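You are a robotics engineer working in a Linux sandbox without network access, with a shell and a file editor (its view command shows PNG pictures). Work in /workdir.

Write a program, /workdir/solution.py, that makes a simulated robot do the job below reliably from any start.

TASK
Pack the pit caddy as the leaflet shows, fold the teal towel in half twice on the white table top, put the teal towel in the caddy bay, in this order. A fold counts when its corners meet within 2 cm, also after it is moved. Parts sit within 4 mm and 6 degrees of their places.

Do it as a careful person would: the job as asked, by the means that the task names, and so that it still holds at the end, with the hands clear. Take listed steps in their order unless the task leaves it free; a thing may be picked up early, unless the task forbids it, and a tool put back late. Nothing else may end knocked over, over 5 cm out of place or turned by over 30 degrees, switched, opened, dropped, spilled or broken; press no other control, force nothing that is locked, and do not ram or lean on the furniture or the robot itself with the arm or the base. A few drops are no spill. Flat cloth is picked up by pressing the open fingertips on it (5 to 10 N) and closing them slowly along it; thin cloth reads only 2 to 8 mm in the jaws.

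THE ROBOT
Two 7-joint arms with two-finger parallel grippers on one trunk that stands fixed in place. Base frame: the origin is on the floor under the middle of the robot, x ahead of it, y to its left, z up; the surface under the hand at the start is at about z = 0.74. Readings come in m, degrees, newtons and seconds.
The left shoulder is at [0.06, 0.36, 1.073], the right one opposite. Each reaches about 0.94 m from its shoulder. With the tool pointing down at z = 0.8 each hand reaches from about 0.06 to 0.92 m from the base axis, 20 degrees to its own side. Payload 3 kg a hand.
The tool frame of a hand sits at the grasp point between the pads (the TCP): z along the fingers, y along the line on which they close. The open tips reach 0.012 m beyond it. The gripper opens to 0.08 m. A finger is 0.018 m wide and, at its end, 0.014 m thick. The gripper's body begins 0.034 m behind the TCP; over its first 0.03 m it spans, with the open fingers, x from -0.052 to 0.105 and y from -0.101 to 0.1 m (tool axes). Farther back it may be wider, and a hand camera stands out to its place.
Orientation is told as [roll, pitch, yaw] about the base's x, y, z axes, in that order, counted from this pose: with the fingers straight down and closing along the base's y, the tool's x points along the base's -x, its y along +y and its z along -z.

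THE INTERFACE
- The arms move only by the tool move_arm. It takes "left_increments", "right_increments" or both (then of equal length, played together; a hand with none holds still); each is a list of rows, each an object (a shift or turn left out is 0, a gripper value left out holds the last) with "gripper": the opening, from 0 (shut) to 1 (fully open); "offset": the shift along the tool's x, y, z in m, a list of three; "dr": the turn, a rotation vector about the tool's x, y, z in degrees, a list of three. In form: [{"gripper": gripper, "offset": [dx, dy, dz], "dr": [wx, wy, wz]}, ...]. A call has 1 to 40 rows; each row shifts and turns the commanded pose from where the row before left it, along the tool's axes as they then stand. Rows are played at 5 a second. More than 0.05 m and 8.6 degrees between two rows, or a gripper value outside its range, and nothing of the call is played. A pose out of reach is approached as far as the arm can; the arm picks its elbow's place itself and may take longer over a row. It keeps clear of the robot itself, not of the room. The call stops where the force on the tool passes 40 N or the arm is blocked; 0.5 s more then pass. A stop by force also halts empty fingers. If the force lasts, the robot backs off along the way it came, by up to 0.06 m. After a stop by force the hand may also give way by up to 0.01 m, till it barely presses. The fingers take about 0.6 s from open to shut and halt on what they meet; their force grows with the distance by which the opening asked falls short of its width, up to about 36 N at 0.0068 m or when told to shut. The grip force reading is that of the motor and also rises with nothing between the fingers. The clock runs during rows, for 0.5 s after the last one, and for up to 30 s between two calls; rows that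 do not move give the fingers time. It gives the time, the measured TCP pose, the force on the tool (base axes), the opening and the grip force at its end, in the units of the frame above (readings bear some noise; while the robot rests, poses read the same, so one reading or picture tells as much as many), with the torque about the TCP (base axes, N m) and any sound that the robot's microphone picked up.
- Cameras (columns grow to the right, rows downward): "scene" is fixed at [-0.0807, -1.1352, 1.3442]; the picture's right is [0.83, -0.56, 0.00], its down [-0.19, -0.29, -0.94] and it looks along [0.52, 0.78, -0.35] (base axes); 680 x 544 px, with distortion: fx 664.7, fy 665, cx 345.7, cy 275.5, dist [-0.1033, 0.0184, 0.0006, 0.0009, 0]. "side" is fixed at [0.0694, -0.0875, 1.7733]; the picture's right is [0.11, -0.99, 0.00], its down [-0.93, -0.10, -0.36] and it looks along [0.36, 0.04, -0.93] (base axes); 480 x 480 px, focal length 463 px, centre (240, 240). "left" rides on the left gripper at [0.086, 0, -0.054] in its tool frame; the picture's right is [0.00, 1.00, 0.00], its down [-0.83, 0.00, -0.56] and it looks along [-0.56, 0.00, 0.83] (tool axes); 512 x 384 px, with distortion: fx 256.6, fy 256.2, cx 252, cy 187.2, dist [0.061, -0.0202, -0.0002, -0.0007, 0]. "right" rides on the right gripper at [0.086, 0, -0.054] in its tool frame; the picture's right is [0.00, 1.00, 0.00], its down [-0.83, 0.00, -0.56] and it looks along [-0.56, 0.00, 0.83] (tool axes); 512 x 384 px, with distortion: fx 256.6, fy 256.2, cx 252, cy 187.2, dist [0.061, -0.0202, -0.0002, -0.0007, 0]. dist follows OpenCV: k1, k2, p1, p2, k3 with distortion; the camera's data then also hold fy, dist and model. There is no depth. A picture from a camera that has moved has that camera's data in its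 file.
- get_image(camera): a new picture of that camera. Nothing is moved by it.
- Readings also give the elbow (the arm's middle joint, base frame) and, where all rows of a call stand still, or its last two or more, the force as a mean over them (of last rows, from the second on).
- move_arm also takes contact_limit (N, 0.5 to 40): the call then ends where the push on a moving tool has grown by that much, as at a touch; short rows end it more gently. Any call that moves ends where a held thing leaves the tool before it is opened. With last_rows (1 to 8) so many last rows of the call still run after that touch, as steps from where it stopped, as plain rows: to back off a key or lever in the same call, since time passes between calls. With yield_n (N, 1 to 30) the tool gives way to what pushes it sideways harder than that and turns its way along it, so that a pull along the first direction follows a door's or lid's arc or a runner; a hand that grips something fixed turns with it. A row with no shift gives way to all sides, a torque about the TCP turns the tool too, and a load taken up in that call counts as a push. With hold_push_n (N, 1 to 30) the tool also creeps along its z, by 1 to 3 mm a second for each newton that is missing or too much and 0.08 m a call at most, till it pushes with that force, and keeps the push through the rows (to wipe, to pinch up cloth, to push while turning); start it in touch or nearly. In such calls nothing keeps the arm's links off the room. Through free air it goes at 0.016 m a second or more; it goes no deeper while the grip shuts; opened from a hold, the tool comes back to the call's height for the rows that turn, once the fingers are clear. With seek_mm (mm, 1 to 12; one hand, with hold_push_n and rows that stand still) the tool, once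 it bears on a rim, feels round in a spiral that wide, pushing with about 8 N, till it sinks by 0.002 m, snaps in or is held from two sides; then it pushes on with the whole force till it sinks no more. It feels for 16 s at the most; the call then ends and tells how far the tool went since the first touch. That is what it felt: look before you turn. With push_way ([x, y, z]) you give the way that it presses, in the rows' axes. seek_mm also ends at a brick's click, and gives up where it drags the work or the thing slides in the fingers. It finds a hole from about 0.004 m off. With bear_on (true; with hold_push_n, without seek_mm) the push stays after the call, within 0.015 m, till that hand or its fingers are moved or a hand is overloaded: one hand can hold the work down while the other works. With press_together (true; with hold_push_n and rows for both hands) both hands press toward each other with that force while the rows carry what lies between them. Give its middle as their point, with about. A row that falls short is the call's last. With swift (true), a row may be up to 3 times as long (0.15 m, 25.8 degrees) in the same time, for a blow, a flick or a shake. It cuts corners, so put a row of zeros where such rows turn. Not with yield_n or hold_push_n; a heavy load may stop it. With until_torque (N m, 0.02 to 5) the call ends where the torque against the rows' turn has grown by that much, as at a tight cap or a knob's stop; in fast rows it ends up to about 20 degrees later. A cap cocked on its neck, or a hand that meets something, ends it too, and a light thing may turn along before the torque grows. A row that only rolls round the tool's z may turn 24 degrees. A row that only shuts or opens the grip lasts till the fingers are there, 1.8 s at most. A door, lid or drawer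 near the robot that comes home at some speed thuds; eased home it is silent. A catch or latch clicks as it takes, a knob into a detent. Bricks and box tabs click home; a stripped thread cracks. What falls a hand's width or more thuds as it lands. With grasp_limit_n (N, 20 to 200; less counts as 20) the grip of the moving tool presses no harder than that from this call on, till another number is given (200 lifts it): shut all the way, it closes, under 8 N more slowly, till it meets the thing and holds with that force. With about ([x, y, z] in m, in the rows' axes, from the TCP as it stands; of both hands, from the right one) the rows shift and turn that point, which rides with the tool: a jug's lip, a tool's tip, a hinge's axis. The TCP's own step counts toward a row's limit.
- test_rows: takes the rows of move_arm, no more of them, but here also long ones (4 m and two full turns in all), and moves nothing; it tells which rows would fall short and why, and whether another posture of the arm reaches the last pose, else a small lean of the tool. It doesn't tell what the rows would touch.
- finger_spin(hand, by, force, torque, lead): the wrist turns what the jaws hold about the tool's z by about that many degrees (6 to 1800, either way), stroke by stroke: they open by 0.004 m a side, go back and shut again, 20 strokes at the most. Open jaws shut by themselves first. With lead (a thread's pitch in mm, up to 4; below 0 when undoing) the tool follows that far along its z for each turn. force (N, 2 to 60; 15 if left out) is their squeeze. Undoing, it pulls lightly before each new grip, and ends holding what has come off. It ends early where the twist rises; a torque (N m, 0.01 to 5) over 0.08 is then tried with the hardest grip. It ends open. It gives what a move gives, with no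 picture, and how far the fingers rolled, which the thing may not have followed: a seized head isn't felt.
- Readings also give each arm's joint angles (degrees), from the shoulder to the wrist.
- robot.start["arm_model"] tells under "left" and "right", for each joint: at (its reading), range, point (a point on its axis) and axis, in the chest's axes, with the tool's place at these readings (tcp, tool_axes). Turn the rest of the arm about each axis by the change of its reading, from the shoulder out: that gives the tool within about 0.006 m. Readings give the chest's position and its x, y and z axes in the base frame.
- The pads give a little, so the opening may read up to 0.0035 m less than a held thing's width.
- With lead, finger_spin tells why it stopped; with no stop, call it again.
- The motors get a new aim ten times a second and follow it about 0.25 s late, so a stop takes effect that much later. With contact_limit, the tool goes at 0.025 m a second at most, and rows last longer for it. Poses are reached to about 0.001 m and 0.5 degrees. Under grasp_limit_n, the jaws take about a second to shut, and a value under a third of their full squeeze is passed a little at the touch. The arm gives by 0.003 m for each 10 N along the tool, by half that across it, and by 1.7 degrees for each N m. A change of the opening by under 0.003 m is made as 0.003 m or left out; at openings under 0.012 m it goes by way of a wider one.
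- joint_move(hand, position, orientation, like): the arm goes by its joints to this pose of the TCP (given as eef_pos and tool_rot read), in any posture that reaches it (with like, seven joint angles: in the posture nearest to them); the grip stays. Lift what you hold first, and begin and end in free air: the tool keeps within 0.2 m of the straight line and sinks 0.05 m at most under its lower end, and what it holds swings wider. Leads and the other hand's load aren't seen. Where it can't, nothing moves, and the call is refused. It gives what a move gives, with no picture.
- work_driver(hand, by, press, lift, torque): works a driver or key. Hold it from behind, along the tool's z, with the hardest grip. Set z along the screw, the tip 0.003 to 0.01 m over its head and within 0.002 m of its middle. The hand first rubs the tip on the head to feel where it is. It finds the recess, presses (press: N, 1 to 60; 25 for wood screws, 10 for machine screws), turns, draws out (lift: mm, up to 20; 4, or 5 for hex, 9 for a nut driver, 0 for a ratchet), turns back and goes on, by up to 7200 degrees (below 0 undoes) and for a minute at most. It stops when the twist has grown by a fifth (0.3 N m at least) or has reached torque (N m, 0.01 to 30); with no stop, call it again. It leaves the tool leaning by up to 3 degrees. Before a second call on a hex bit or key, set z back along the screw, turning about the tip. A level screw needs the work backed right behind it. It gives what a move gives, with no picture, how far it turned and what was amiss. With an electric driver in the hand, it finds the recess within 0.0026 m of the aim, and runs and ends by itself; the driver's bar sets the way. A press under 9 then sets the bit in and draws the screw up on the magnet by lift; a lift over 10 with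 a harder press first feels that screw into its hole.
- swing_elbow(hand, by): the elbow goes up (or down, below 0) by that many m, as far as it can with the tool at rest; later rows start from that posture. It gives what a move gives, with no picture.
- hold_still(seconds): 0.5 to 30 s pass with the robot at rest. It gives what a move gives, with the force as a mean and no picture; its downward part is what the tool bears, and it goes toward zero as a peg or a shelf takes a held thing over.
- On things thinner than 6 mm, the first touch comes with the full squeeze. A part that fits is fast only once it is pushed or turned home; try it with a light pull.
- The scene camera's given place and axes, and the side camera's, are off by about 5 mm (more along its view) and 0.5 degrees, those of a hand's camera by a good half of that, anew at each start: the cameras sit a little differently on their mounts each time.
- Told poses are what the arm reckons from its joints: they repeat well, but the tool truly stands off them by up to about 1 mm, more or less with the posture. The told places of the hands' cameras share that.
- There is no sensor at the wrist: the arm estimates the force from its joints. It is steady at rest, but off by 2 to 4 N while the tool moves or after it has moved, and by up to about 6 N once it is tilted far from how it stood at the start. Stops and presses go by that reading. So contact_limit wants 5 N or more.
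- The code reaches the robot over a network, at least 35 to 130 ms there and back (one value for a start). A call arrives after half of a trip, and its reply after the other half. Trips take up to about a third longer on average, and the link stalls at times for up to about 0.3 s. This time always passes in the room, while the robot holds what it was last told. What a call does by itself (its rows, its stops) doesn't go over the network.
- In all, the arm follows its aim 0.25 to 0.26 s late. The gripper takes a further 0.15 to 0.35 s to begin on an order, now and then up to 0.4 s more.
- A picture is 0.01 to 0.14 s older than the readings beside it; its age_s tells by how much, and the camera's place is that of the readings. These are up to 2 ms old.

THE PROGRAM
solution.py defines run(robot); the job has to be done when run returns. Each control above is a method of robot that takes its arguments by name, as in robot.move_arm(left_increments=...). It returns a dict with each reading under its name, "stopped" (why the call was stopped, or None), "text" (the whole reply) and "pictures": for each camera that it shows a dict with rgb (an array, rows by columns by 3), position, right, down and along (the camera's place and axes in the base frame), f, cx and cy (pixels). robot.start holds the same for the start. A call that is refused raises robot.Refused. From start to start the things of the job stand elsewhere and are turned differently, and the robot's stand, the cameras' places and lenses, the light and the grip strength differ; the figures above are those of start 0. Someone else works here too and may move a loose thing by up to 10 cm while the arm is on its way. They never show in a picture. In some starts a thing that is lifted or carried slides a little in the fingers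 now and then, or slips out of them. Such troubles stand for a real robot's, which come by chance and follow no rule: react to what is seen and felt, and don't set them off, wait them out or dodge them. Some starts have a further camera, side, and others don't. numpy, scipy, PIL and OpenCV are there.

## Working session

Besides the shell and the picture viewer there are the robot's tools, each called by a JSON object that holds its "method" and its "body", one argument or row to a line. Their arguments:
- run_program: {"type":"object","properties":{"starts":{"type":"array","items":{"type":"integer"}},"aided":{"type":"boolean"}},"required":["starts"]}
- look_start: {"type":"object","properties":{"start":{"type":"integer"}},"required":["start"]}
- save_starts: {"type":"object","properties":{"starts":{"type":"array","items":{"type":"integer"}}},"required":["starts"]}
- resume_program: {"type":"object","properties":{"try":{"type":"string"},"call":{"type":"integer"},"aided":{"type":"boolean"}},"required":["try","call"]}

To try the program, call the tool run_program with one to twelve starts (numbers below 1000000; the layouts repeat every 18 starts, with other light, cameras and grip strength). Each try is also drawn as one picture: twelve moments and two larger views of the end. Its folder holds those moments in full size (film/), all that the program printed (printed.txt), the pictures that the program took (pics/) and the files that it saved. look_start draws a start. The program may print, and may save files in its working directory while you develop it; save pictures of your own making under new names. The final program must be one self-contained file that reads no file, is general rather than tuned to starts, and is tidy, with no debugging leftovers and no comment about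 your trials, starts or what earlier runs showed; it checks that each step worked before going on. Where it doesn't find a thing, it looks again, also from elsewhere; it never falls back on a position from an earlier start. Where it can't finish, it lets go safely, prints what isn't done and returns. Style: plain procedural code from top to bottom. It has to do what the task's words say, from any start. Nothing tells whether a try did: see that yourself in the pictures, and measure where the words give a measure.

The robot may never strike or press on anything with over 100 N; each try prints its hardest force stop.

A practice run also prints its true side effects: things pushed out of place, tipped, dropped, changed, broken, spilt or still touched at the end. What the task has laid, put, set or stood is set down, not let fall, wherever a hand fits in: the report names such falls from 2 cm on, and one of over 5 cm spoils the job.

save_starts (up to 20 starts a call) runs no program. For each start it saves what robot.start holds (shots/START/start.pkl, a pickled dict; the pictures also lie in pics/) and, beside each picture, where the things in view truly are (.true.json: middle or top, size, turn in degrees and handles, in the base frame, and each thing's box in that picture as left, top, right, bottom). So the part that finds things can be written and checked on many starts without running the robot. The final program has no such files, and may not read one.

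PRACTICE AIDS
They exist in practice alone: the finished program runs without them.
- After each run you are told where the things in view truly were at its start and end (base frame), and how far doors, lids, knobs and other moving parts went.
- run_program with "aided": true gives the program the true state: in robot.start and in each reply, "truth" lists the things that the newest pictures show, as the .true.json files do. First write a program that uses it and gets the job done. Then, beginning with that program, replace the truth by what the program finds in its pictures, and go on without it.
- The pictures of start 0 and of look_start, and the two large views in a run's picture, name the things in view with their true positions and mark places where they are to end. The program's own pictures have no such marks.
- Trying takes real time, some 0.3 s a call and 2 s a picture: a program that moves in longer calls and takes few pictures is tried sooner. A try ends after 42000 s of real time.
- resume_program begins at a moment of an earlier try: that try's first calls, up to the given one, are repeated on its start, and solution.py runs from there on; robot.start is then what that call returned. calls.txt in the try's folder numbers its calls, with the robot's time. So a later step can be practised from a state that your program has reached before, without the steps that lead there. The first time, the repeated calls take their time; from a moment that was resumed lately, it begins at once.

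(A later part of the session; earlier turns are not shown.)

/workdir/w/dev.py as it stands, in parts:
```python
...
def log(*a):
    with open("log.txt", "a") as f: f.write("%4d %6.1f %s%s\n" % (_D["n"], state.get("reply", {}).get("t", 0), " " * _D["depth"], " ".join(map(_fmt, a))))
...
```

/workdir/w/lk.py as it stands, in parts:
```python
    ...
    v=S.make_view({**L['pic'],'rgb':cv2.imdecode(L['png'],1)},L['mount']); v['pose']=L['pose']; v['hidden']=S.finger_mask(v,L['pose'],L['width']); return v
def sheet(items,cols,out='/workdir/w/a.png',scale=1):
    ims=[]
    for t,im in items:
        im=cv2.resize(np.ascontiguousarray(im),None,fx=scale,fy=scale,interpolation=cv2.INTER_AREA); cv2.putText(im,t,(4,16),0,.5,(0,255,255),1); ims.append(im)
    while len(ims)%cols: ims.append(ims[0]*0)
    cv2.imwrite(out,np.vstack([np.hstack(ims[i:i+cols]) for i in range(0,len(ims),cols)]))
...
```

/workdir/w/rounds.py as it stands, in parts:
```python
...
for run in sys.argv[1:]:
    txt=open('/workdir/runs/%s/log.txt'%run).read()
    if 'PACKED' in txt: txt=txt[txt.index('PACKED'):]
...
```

```bash
cd /workdir && for s in 0 12 13 16; do echo "== $s"; grep -n -B3 -A1 "STOP" runs/059_start$s/log.txt | awk '/STOP/ && !/touch/ {print prev2; print prev; print} {prev2=prev; prev=$0}' | grep -v SWING | cut -c1-470; done
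```

```text
== 0
466- 563  909.1  nip  left [  0.6164  -0.1977   0.7539   0.     -15.     -86.0565] -> True {left:0.0022,right:0.0499} 
467- 565  910.4   move None [] [r, [ 0.3164 -0.4188  0.7584], [0.7 0.2 1.2], 0.0499]
468: 566  912.0   STOP stopped in row 5 (right hand): the force on the tool passed its limit at 40 N (the readings are from after the stop); the commanded pose is now the measured one [] [r, [ 0.3161 -0.4192  0.7542], [-1.3 -0.3 -1. ], 0.04, [ 0.03 -0.1  -0.06], [ 0.  11.6 -9.7]]
467- 565  910.4   move None [] [r, [ 0.3164 -0.4188  0.7584], [0.7 0.2 1.2], 0.0499]
468: 566  912.0   STOP stopped in row 5 (right hand): the force on the tool passed its limit at 40 N (the readings are from after the stop); the commanded pose is now the measured one [] [r, [ 0.3161 -0.4192  0.7542], [-1.3 -0.3 -1. ], 0.04, [ 0.03 -0.1  -0.06], [ 0.  11.6 -9.7]]
469: 567  913.9   STOP stopped in row 10 (right hand): the force on the tool passed its limit at 40 N (the readings are from after the stop); the commanded pose is now the measured one [] [r, [ 0.3163 -0.4194  0.7541], [-0.3 -0.2 -0.4], 0.0029, [-0.01 -0.04 -0.1 ], [ 0.2 11.9 -9.9]]
509- 623 1024.8  nip  left [  0.4479  -0.0803   0.7539   0.     -15.     -76.9337] -> True {left:0.0029,right:0.0496} 
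510- 625 1026.2   move None [] [r, [ 0.5229 -0.4193  0.7587], [-1.7  1.4  1.2], 0.0496]
511: 626 1027.8   STOP stopped in row 12 (right hand): the held thing left the tool; the commanded pose is now the measured one [] [r, [ 0.5228 -0.4201  0.7558], [0.5 0.1 1.3], 0.0051, [0.07 0.06 0.07], [  0.1 -15.  103. ]]
== 12
145- 138  173.3   pick_up -> <dark wheel [-7.2 -0.1 19.3] z[19.7  0.1] y42 s0.81> 
146- 138  173.3   > set_down  left <dark wheel [-7.2 -0.1 19.3] z[19.7  0.1] y42 s0.81> <dark wheel [ 406.7 -261.8  740. ] z[0. 0.] y150 s0.81> 0.154
147: 139  173.3    STOP stopped in row 22 (left hand): the held thing left the tool; the commanded pose is now the measured one [heard: thud] [l, [ 0.4049 -0.2531  0.8944], [ 0.6 -2.6 -1. ], 0.0356]
316- 307  370.2  pick_up -> <red bottle [-0.3  0.1 70.5] z[-0.2  0. ] y170 s0.77> 
317- 307  370.2  > insert  <red bottle [-0.3  0.1 70.5] z[-0.2  0. ] y170 s0.77> seat(red bottle 0.004) <red bottle [474.  258.8 744. ] z[0. 0.] y-60> 0.2035
318: 308  370.2   STOP stopped in row 13 (left hand): the arm was blocked (forearm on something outside); the commanded pose is now the measured one [] [l, [0.4689 0.2459 0.9444], [ 0.4 -0.3 -1.8], 0.0171]
317- 307  370.2  > insert  <red bottle [-0.3  0.1 70.5] z[-0.2  0. ] y170 s0.77> seat(red bottle 0.004) <red bottle [474.  258.8 744. ] z[0. 0.] y-60> 0.2035
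318: 308  370.2   STOP stopped in row 13 (left hand): the arm was blocked (forearm on something outside); the commanded pose is now the measured one [] [l, [0.4689 0.2459 0.9444], [ 0.4 -0.3 -1.8], 0.0171]
319: 309  373.5   STOP stopped in row 2 (left hand): the arm was blocked (forearm on something outside); the commanded pose is now the measured one [] [l, [0.4717 0.2503 0.9433], [-0.4  0.7 -2.8], 0.0171]
318: 308  370.2   STOP stopped in row 13 (left hand): the arm was blocked (forearm on something outside); the commanded pose is now the measured one [] [l, [0.4689 0.2459 0.9444], [ 0.4 -0.3 -1.8], 0.0171]
319: 309  373.5   STOP stopped in row 2 (left hand): the arm was blocked (forearm on something outside); the commanded pose is now the measured one [] [l, [0.4717 0.2503 0.9433], [-0.4  0.7 -2.8], 0.0171]
320: 310  374.6   STOP stopped in row 2 (left hand): the arm was blocked (forearm on something outside); the commanded pose is now the measured one [] [l, [0.4712 0.2516 0.9426], [-0.4 -0.5 -1.5], 0.0171]
340- 331  403.4  pick_up -> <red bottle [ 0.4 -0.1 70.6] z[ 0. -0.] y170 s0.79> 
341- 331  403.4  > insert  <red bottle [ 0.4 -0.1 70.6] z[ 0. -0.] y170 s0.79> seat(red bottle 0.004) <red bottle [474.  258.9 744. ] z[0. 0.] y-60> 0.2035
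342: 332  403.4   STOP stopped in row 13 (left hand): the arm was blocked (forearm on something outside); the commanded pose is now the measured one [] [l, [0.4521 0.2056 0.942 ], [-0.5 -1.  -0.8], 0.0171]
341- 331  403.4  > insert  <red bottle [ 0.4 -0.1 70.6] z[ 0. -0.] y170 s0.79> seat(red bottle 0.004) <red bottle [474.  258.9 744. ] z[0. 0.] y-60> 0.2035
342: 332  403.4   STOP stopped in row 13 (left hand): the arm was blocked (forearm on something outside); the commanded pose is now the measured one [] [l, [0.4521 0.2056 0.942 ], [-0.5 -1.  -0.8], 0.0171]
343: 333  406.5   STOP stopped in row 3 (left hand): the arm was blocked (forearm on something outside); the commanded pose is now the measured one [] [l, [0.453  0.2069 0.9429], [ 0.2 -0.5 -2.1], 0.0171]
342: 332  403.4   STOP stopped in row 13 (left hand): the arm was blocked (forearm on something outside); the commanded pose is now the measured one [] [l, [0.4521 0.2056 0.942 ], [-0.5 -1.  -0.8], 0.0171]
343: 333  406.5   STOP stopped in row 3 (left hand): the arm was blocked (forearm on something outside); the commanded pose is now the measured one [] [l, [0.453  0.2069 0.9429], [ 0.2 -0.5 -2.1], 0.0171]
344: 334  407.6   STOP stopped in row 3 (left hand): the arm was blocked (forearm on something outside); the commanded pose is now the measured one [] [l, [0.453  0.2083 0.9434], [-0.8 -0.1 -2.5], 0.0171]
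380- 377  464.3 clean_edge -> None 
381- 377  464.3 > spread_once
382: 378  464.3   STOP stopped in row 14 (left hand): the arm was blocked; the commanded pose is now the measured one [] [l, [0.4454 0.382  1.0805], [-1.1  1.  -2.2], 0.0799]
458- 502  727.2   move None [] [r, [ 0.4796 -0.1755  0.7556], [-0.7 -1.3  6.4], 0.0022, [ 0.    0.16 -0.05], [ -0.6 -14.8 123.4]]
459- 503  734.4  nip  right [  0.4795  -0.1748   0.7539   0.     -15.     122.9271] -> True {left:0.004,right:0.0022} 
460: 507  739.4  STOP stopped in row 2 (left hand): the force on the tool passed its limit at 44 N (the readings are from after the stop); the commanded pose is now the measured one [] [l, [ 0.5155 -0.1148  1.1961], [ 1.8 -5.3 -1.7], 0.0029] [r, [ 0.5078 -0.2639  1.1829], [ 2.   5.7 -1.4], 0.0022]
482- 537  799.7   move None [] [r, [ 0.6993 -0.2446  0.7549], [ 0.9 -0.1  6.2], 0.0038, [-0.06  0.16  0.02], [ -0.4 -14.7 117.6]]
483- 538  809.9  nip  right [  0.6978  -0.2446   0.7539   0.     -15.     117.4173] -> True {left:0.0061,right:0.0023} 
484: 543  818.8   STOP stopped in row 5 (left hand): the held thing left the tool; the commanded pose is now the measured one [] [l, [ 0.481  -0.0803  1.1408], [-0.2 -0.6 -2. ], 0] [r, [ 0.4808 -0.3017  1.1398], [ 1.4 -0.2 -1.7], 0.0023]
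493- 554  834.0 clean_edge -> None 
494- 554  834.0 > spread_once
495: 555  834.0   STOP stopped in row 13 (left hand): the arm was blocked (forearm on something outside); the commanded pose is now the measured one [] [l, [0.4231 0.2233 1.0866], [ 0.7 -0.1 -2.7], 0.0799]
610- 734 1195.8  lay_down -> True [0.9135 0.4067] [  0.58   0.02   0.79  -0.05  11.95 -66.08] [  0.76  -0.39   0.79   0.02  11.98 113.98] 
611- 736 1199.1 spread_once -> None 
612: 737 1199.1 STOP stopped in row 20 (left hand): the arm was blocked; the commanded pose is now the measured one [] [l, [0.4619 0.357  1.0738], [-0.4 -0.1 -2.3], 0.0797] [r, [ 0.4906 -0.4994  1.0732], [-1.3 -0.9 -1.6], 0.0799]
611- 736 1199.1 spread_once -> None 
612: 737 1199.1 STOP stopped in row 20 (left hand): the arm was blocked; the commanded pose is now the measured one [] [l, [0.4619 0.357  1.0738], [-0.4 -0.1 -2.3], 0.0797] [r, [ 0.4906 -0.4994  1.0732], [-1.3 -0.9 -1.6], 0.0799]
613: 738 1203.6 STOP stopped in row 3 (left hand): the arm was blocked; the commanded pose is now the measured one [] [l, [0.4627 0.3653 1.0729], [-0.2  0.3 -3.2], 0.0797]
612: 737 1199.1 STOP stopped in row 20 (left hand): the arm was blocked; the commanded pose is now the measured one [] [l, [0.4619 0.357  1.0738], [-0.4 -0.1 -2.3], 0.0797] [r, [ 0.4906 -0.4994  1.0732], [-1.3 -0.9 -1.6], 0.0799]
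613: 738 1203.6 STOP stopped in row 3 (left hand): the arm was blocked; the commanded pose is now the measured one [] [l, [0.4627 0.3653 1.0729], [-0.2  0.3 -3.2], 0.0797]
614: 740 1208.0 STOP stopped in row 4 (left hand): the arm was blocked (forearm on something outside); the commanded pose is now the measured one [] [l, [0.4625 0.3982 1.0725], [ 0.1 -0.6 -1.3], 0.0797]
== 13
46-  40   53.7    nothing_moved -> True 
47-  42   55.8    likeness [view42l] <dark wheel [347.  101.2 740. ] z[0. 0.] y-0 s1.00> 0.7906
48:  43   55.8    STOP stopped in row 1 (left hand): the force on the tool passed its limit at 110 N (the readings are from after the stop); the commanded pose is now the measured one [] [l, [0.3477 0.1016 0.7773], [ 1.6 -1.4  1.4], 0.0756]
283- 269  342.4   move None [] [l, [0.444  0.013  0.8114], [ 1.7  0.4 -0.8], 0.0358]
284- 270  346.4   set_jaws  left 0 -> 0.0171 
285: 272  346.4   STOP stopped in row 2 (left hand): the held thing left the tool; the commanded pose is now the measured one [] [l, [0.444  0.0121 0.8405], [ 0.4 -0.3  1.7], 0.0112]
326- 310  391.4  pick_up -> <yellow bottle [-0.5 -0.1 70.6] z[ 0.1 -0.1] y-180 s0.76> 
327- 310  391.4  > insert  <yellow bottle [-0.5 -0.1 70.6] z[ 0.1 -0.1] y-180 s0.76> seat(yellow bottle 0.004) <yellow bottle [573.7 307.6 744. ] z[0. 0.] y-59> 0.2035
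328: 311  391.4   STOP stopped in row 9 (left hand): the arm was blocked (forearm on something outside); the commanded pose is now the measured one [] [l, [0.4603 0.1457 0.9442], [1.5 3.7 1. ], 0.0171]
328: 311  391.4   STOP stopped in row 9 (left hand): the arm was blocked (forearm on something outside); the commanded pose is now the measured one [] [l, [0.4603 0.1457 0.9442], [1.5 3.7 1. ], 0.0171]
330: 313  395.0   STOP stopped in row 3 (left hand): the arm was blocked (forearm on something outside); the commanded pose is now the measured one [] [l, [0.4625 0.1492 0.9428], [1.1 1.  0.4], 0.0171]
365- 342  435.4 fill_seat -> None cpu3.0
366- 342  435.4 > fill_seat  seat(red bottle 0.004)
367: 343  435.4   STOP stopped in row 4 (left hand): the arm was blocked (forearm on something outside); the commanded pose is now the measured one [] [l, [0.3584 0.1597 1.0043], [1.  0.8 0.7], 0.08] [r, [ 0.4392 -0.52    1.0798], [-1.6 -0.5 -1.4], 0.08]
379- 354  445.6   likeness [view354l] <red bottle [272.8 103.8 740. ] z[0. 0.] y-0 s0.70> 0.9799
380- 355  445.6   move None [] [l, [0.2729 0.1046 0.8102], [2.2 1.  0.5], 0.0349]
381: 356  447.9    STOP stopped in row 1 (left hand): the force on the tool passed its limit at 40 N (the readings are from after the stop); the commanded pose is now the measured one [] [l, [0.2727 0.1046 0.8104], [1.4 0.7 0.9], 0.0175]
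477- 490  705.0  > take_ridge  right [ 0.4641 -0.2131] [-0.7645 -0.6446]
478- 492  706.5    move None [] [r, [ 0.4658 -0.2119  0.7588], [-0.5  1.1 -0.2], 0.0499]
479: 493  708.0    STOP stopped in row 4 (right hand): the force on the tool passed its limit at 59 N (the readings are from after the stop); the commanded pose is now the measured one [] [r, [ 0.4656 -0.2135  0.7572], [-0.8  0.4  0.2], 0.0441, [-0.21 -0.14 -0.16], [  0.  -14.9  40.4]]
598- 657  953.6 TEXT left hand out of reach, approached as far as the arm can: row 3 (row 3: the arm would meet the other arm; short by 0.009 m and 1.0 degrees)
599: 658  955.7 STOP stopped in row 13 (left hand): the arm was blocked (forearm on something outside); the commanded pose is now the measured one [] [l, [0.3544 0.1758 1.0646], [ 1.6 -0.3  0.2], 0.08] [r, [ 0.3855 -0.555   1.0713], [-0.1 -1.3  0.7], 0.08]
598- 657  953.6 TEXT left hand out of reach, approached as far as the arm can: row 3 (row 3: the arm would meet the other arm; short by 0.009 m and 1.0 degrees)
599: 658  955.7 STOP stopped in row 13 (left hand): the arm was blocked (forearm on something outside); the commanded pose is now the measured one [] [l, [0.3544 0.1758 1.0646], [ 1.6 -0.3  0.2], 0.08] [r, [ 0.3855 -0.555   1.0713], [-0.1 -1.3  0.7], 0.08]
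600: 659  959.6 STOP stopped in row 3 (left hand): the arm was blocked (forearm on something outside); the commanded pose is now the measured one [] [l, [0.3551 0.1864 1.0642], [ 0.9 -0.6  1.7], 0.08]
599: 658  955.7 STOP stopped in row 13 (left hand): the arm was blocked (forearm on something outside); the commanded pose is now the measured one [] [l, [0.3544 0.1758 1.0646], [ 1.6 -0.3  0.2], 0.08] [r, [ 0.3855 -0.555   1.0713], [-0.1 -1.3  0.7], 0.08]
600: 659  959.6 STOP stopped in row 3 (left hand): the arm was blocked (forearm on something outside); the commanded pose is now the measured one [] [l, [0.3551 0.1864 1.0642], [ 0.9 -0.6  1.7], 0.08]
601: 661  964.3 STOP stopped in row 3 (left hand): the arm was blocked (forearm on something outside); the commanded pose is now the measured one [] [l, [0.3543 0.1976 1.0634], [ 1.5 -0.9  0.4], 0.08]
== 16
128- 126  138.6   move None [] [l, [ 0.4798 -0.1394  0.7609], [ 0.1 -0.6 -0.6], 0.076]
129- 127  142.6   set_jaws  left 0 -> 0.0568 
130: 129  142.6   STOP stopped in row 3 (left hand): the held thing left the tool; the commanded pose is now the measured one [] [l, [ 0.4806 -0.1389  0.7911], [-0.2 -1.8 -1.6], 0.0504]
310- 306  363.5  pick_up -> <purple bottle [ 0.6  0.3 70.5] z[-0.2 -0.2] y180 s0.73> 
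311- 306  363.5  > insert  <purple bottle [ 0.6  0.3 70.5] z[-0.2 -0.2] y180 s0.73> seat(purple bottle 0.004) <purple bottle [630.9 279.  744. ] z[0. 0.] y-30> 0.2035
312: 307  363.5   STOP stopped in row 7 (left hand): the held thing left the tool; the commanded pose is now the measured one [heard: thud] [l, [0.5241 0.1275 0.9441], [ 0.8 -1.8 -1.6], 0.0104]
519- 560  760.6  plan_lift -> [{left:{tip:[0.4131 0.1465],inward:[-0.6154 -0.7882],square:0.1319,flat:False,index:310,score:0.4821},right:{tip:[ 0.3497 -0.22  ],inward:[0.8088 0.5881],square:0.8592,flat:True,index:0,score:0.6545}}, {left:[   0.3958    0.1206    0.7539    0.      -15.     -102.9822],right:[ 0.3942 -0.2207  0.7536  0.     12.     82.0252]}] 
520- 563  766.3   move None [] [l, [0.3947 0.1201 0.7585], [-0.2 -0.6 -0.1], 0.0496]
521: 564  768.0   STOP stopped in row 11 (left hand): the force on the tool passed its limit at 40 N (the readings are from after the stop); the commanded pose is now the measured one [] [l, [0.3953 0.1211 0.7542], [-0.4 -1.   1.5], 0.0084, [0.31 0.26 0.03], [   0.1  -14.8 -102.9]]
579- 656  960.5  nip  right [ 0.3187 -0.2014  0.7536  0.     12.     20.5715] -> False {left:0.0036,right:0} 
580- 660  964.0   move None [] [r, [ 0.3188 -0.2015  0.7588], [-0.2 -1.3  0.9], 0.0496]
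581: 661  965.6   STOP stopped in row 4 (right hand): the force on the tool passed its limit at 40 N (the readings are from after the stop); the commanded pose is now the measured one [] [r, [ 0.3186 -0.2018  0.7544], [ 0.  -2.2 -0.7], 0.0496, [ 0.1  -0.08 -0.06], [ 0.2 12.3 20.8]]
580- 660  964.0   move None [] [r, [ 0.3188 -0.2015  0.7588], [-0.2 -1.3  0.9], 0.0496]
581: 661  965.6   STOP stopped in row 4 (right hand): the force on the tool passed its limit at 40 N (the readings are from after the stop); the commanded pose is now the measured one [] [r, [ 0.3186 -0.2018  0.7544], [ 0.  -2.2 -0.7], 0.0496, [ 0.1  -0.08 -0.06], [ 0.2 12.3 20.8]]
582: 662  967.1   STOP stopped in row 13 (right hand): the force on the tool passed its limit at 54 N (the readings are from after the stop); the commanded pose is now the measured one [] [r, [ 0.3191 -0.2017  0.7542], [-1.1 -1.9 -0.1], 0, [ 0.01 -0.26 -0.17], [ 0.  11.8 20.7]]
```

```bash
cd /workdir && cat > w/strip.py <<'E'
# strip.py RUN... : per round the seen state + the hanging towel after the shake
import sys,glob,cv2,numpy as np,os,re
rows=[]
for run in sys.argv[1:]:
    d='/workdir/runs/%s/'%run; cells=[]
    names=sorted(glob.glob(d+'s??_see.png')); log=open(d+'log.txt').read(); parts=log.split('TRUE')[1:]
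    for f,p in zip(names,parts):
        if not re.search('plan_lift|> fold|> draw|END',p): continue
        k=os.path.basename(f)[1:3]; a=cv2.resize(cv2.imread(f),(160,160),interpolation=cv2.INTER_AREA); cv2.putText(a,run[9:]+'/'+k,(2,12),0,.4,(0,0,255),1)
        h=cv2.imread(d+'h%s_b.jpg'%k)
        if h is None: b=a*0
        else:
            hsv=cv2.cvtColor(h,cv2.COLOR_BGR2HSV); m=(abs(hsv[...,0].astype(int)-88)<12)&(hsv[...,1]>70)&(hsv[...,2]>50); m[400:]=0
            n,l,st,c=cv2.connectedComponentsWithStats(np.uint8(m)); x,y=c[1+st[1:,4].argmax()].astype(int) if n>1 else (340,272)
            b=cv2.resize(cv2.getRectSubPix(h,(240,240),(int(x),int(y))),(160,160),interpolation=cv2.INTER_AREA)
        cells.append(np.vstack([a,b]))
    cells=(cells+[cells[0]*0]*12)[:12]; rows.append(np.hstack(cells))
cv2.imwrite('/workdir/w/a.png',np.vstack(rows))
E
python3 w/strip.py 059_start{0,2,10,16}
```

```text
[ WARN:0@0.087] global loadsave.cpp:275 findDecoder imread_('/workdir/runs/059_start0/h14_b.jpg'): can't open/read file: check file path/integrity
[ WARN:0@0.281] global loadsave.cpp:275 findDecoder imread_('/workdir/runs/059_start16/h09_b.jpg'): can't open/read file: check file path/integrity
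```

View /workdir/w/a.png

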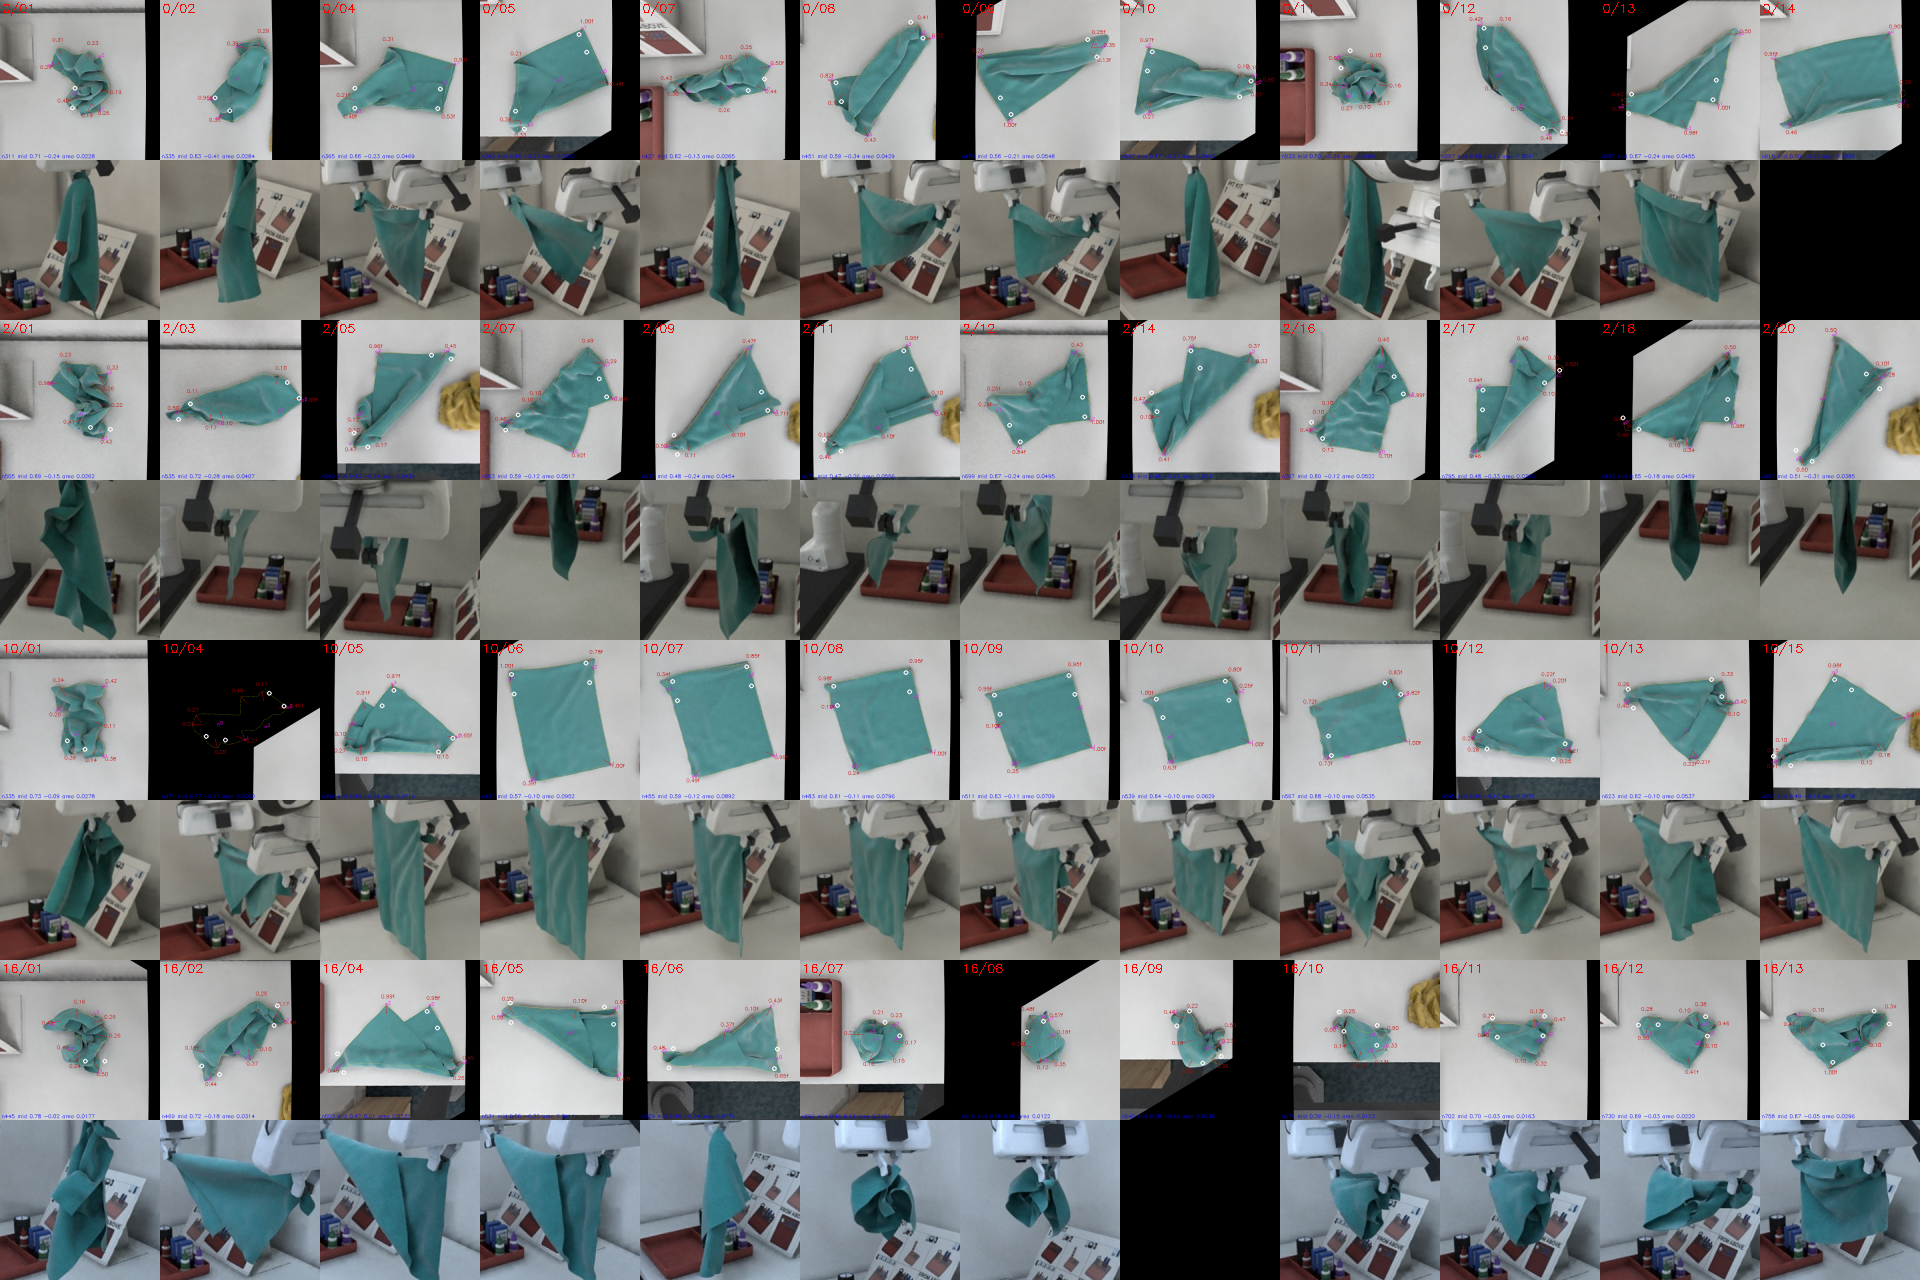

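```bash
cd /workdir && python3 w/strip.py 059_start{3,5,6,8} 2>/dev/null; python3 w/picks.py 059_start{0,2,3,5,6,8,16} | cut -c1-130
```

```text
== 059_start0
 311 r:c0@1(9) w4.5 lay  0.7071 -0.7071 => sides [10 14  7 20]
 335 r:c2@5(5) w2.6 lay -0.2588  0.9659 => sides [ 7 16 19 30]
 365 l:c3@5(19) w4.2 r:c0@5(9) w2.6 taut0.293 lay -0.9135 -0.4067 => sides [16 19 17 29]
 393 l:c3@3(18) w6.4 r:c1@5(11) w2.6 taut0.373 lay 0.9781 0.2079 => sides [ 8 16 14 26]
 427 r:c0@3(8) w5.8 lay  0.7071 -0.7071 => sides [ 3 34 22 38]
 451 l:c2@5(17) w2.9 r:c1@2(5) w2.9 taut0.374 lay 0.9781 0.2079 => sides [ 3 39 24 39]
 479 l:c3@5(19) w2.6 r:c1@2(3) w4.8 taut0.342 lay -0.9781 -0.2079 => sides [ 3 36 22 37]
 533 l:c0@3(9) w2.6 lay -0.7071 -0.7071 => sides [13 30 18 25]
 557 l:c2@5(13) w2.2 r:c0@2(13) w3.5 taut0.421 lay 0.809  0.5878 => sides [24 32 23 36]
 587 l:c2@4(20) w2.6 r:c1@5(16) w2.2 taut0.328 lay -0.9781 -0.2079 => sides [23 38 22 39]
== 059_start2
 505 r:c1@4(8) w3.5 lay -0.  1. => sides [15 34  8 28]
 535 l:c1@3(12) w3.2 r:c3@5(8) w2.2 taut0.426 lay -0.6691 -0.7431 => sides [10 31 22 35]
 569 l:c1@4(8) w3.2 r:c3@2(21) w2.7 taut0.422 lay 0.809  0.5878 => sides [24 36 11 30]
 603 l:c1@2(22) w2.7 r:c2@5(7) w2.4 taut0.337 lay -0.9135 -0.4067 => sides [20 37 23 24]
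 637 l:c1@4(16) w3.2 r:c2@5(17) w2.4 taut0.334 lay -0.9135 -0.4067 => sides [19 38 24 28]
 671 l:c1@4(16) w3.0 r:c3@5(19) w2.4 taut0.430 lay 0.809  0.5878 => sides [14 31 23 36]
 699 l:c0@5(9) w2.4 r:c2@5(18) w2.4 taut0.382 lay -0.6691 -0.7431 => sides [18 39 20 36]
 733 l:c1@4(17) w3.0 r:c3@4(18) w2.2 taut0.383 lay 0.809  0.5878 => sides [24 35 14 28]
 767 l:c1@2(22) w3.0 r:c2@5(9) w2.4 taut0.344 lay -0.6691 -0.7431 => sides [21 37 16 14]
 795 l:c0@4(16) w2.4 r:c2@2(14) w1.6 taut0.413 lay 0.809  0.5878 => sides [23 33 23 35]
 823 l:c0@2(20) w3.5 r:c3@5(18) w2.4 taut0.343 lay -0.6691 -0.7431 => sides [21 21 21 38]
== 059_start3
 330 l:c0@2(9) w9.6 lay -0. -1. => sides [12 19 17 17]
 360 l:c2@3(16) w3.0 lay -0. -1. => sides [15 29 21 22]
 390 l:c0@3(12) w3.6 r:c2@2(20) w2.1 taut0.380 lay -1. -0. => sides [21 24 16 36]
 418 l:c0@2(21) w8.4 r:c3@5(12) w2.4 taut0.376 lay 1. 0. => sides [24 39 24 37]
 446 FOLD taut0.364 lay 0.9848 0.1736 => sides [ 1 39  0 39]
 472 l:c1@4(5) w2.4 r:c3@4(5) w2.4 taut0.364 lay -1. -0. => sides [23 38 23 39]
 500 FOLD taut0.381 lay -1. -0. => sides [ 2 39  1 39]
 526 FOLD lay 0.0012 1.     => sides [1 0 1 1]
== 059_start5
 424 r:c1@3(6) w5.0 lay  0.7071 -0.7071 => sides [10 15 10 15]
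 448 r:c3@5(5) w4.6 lay -0.2588  0.9659 => sides [18 36 13 28]
 478 l:c2@5(10) w2.6 r:c1@5(13) w2.6 taut0.352 lay 0.9781 0.2079 => sides [19 38  4 35]
 506 l:c3@3(6) w3.3 r:c1@3(19) w3.6 taut0.384 lay -0.6691 -0.7431 => sides [14 36 11 32]
 540 l:c2@5(7) w2.3 r:c1@3(14) w3.3 taut0.382 lay 0.809  0.5878 => sides [21 37  9 38]
 580 l:c3@4(9) w2.3 r:c0@5(17) w2.3 taut0.371 lay -0.9781 -0.2079 => sides [20 39 20 38]
 608 l:c2@5(16) w2.3 r:c1@5(16) w2.3 taut0.366 lay 0.9781 0.2079 => sides [20 39 20 39]
 636 FOLD taut0.373 lay 0.5   0.866 => sides [ 1 39  1 39]
 662 FOLD lay 0.1646 0.9864 => sides [2 1 1 2]
== 059_start6
 364 l:c1@2(9) w4.4 lay -0. -1. => sides [10 29 16 25]
 394 l:c2@4(14) w3.3 lay -0. -1. => sides [ 6 35 15 28]
 424 l:c1@1(6) w12.8 r:c2@3(13) w3.7 taut0.348 lay -0.9781 -0.2079 => sides [14 36 22 39]
 452 FOLD taut0.376 lay -0.766  -0.6428 => sides [ 2 39  1 39]
 494 l:c1@9(9) w3.1 r:c3@9(9) w2.9 taut0.372 lay -0.9781 -0.2079 => sides [ 8 39  9 39]
 522 l:c0@4(5) w2.4 r:c3@5(5) w2.6 taut0.371 lay 0.6691 0.7431 => sides [21 38 20 39]
 550 FOLD taut0.369 lay 0.9848 0.1736 => sides [ 2 39  1 39]
 592 l:c0@10(12) w3.1 r:c2@9(9) w2.9 taut0.331 lay 0.6691 0.7431 => sides [ 2 39  3 39]
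 622 l:c0@10(10) w4.8 r:c2@7(10) w2.9 taut0.363 lay 0.6691 0.7431 => sides [ 2 35 10 39]
== 059_start8
 437 l:c3@2(14) w2.6 r:c1@4(8) w4.5 taut0.315 lay  0.9781 -0.2079 => sides [12 22 23 38]
 466 l:c3@2(22) w2.9 r:c0@5(7) w2.9 taut0.376 lay -0.9781  0.2079 => sides [24 40 24 38]
 494 FOLD taut0.385 lay 0.809  0.5878 => sides [19 40 20 39]
 528 FOLD taut0.362 lay 1. 0. => sides [ 1 40  0 39]
 554 FOLD lay -0.3507  0.9365 => sides [0 1 1 2]
== 059_start16
 445 r:c1@4(9) w3.6 lay  0.7071 -0.7071 => sides [18 19 13 14]
 469 l:c3@3(10) w2.4 r:c1@4(17) w3.2 taut0.414 lay -1. -0. => sides [22 32 26 37]
 503 l:c3@2(24) w2.4 r:c0@5(16) w2.8 taut0.367 lay 1. 0. => sides [22 21 23 38]
 531 l:c3@4(20) w3.2 r:c0@3(14) w2.8 taut0.33 lay -1. -0. => sides [17 17 22 38]
 592 l:c2@2(4) w3.2 lay 0.7071 0.7071 => sides [ 5  3 14  9]
 616 l:c2@4(5) w8.4 lay -0.7071 -0.7071 => sides [ 5  5 18 16]
 674 l:c3@3(11) w3.6 r:c1@2(4) w6.0 taut0.168 lay 1. 0. => sides [ 6  5 21 17]
 702 l:c3@3(14) w4.8 r:c1@2(3) w6.4 taut0.176 lay 1. 0. => sides [ 7  4 20 16]
 730 l:c3@3(17) w4.0 r:c1@1(3) w7.6 taut0.209 lay 1. 0. => sides [10  9 20 22]
```

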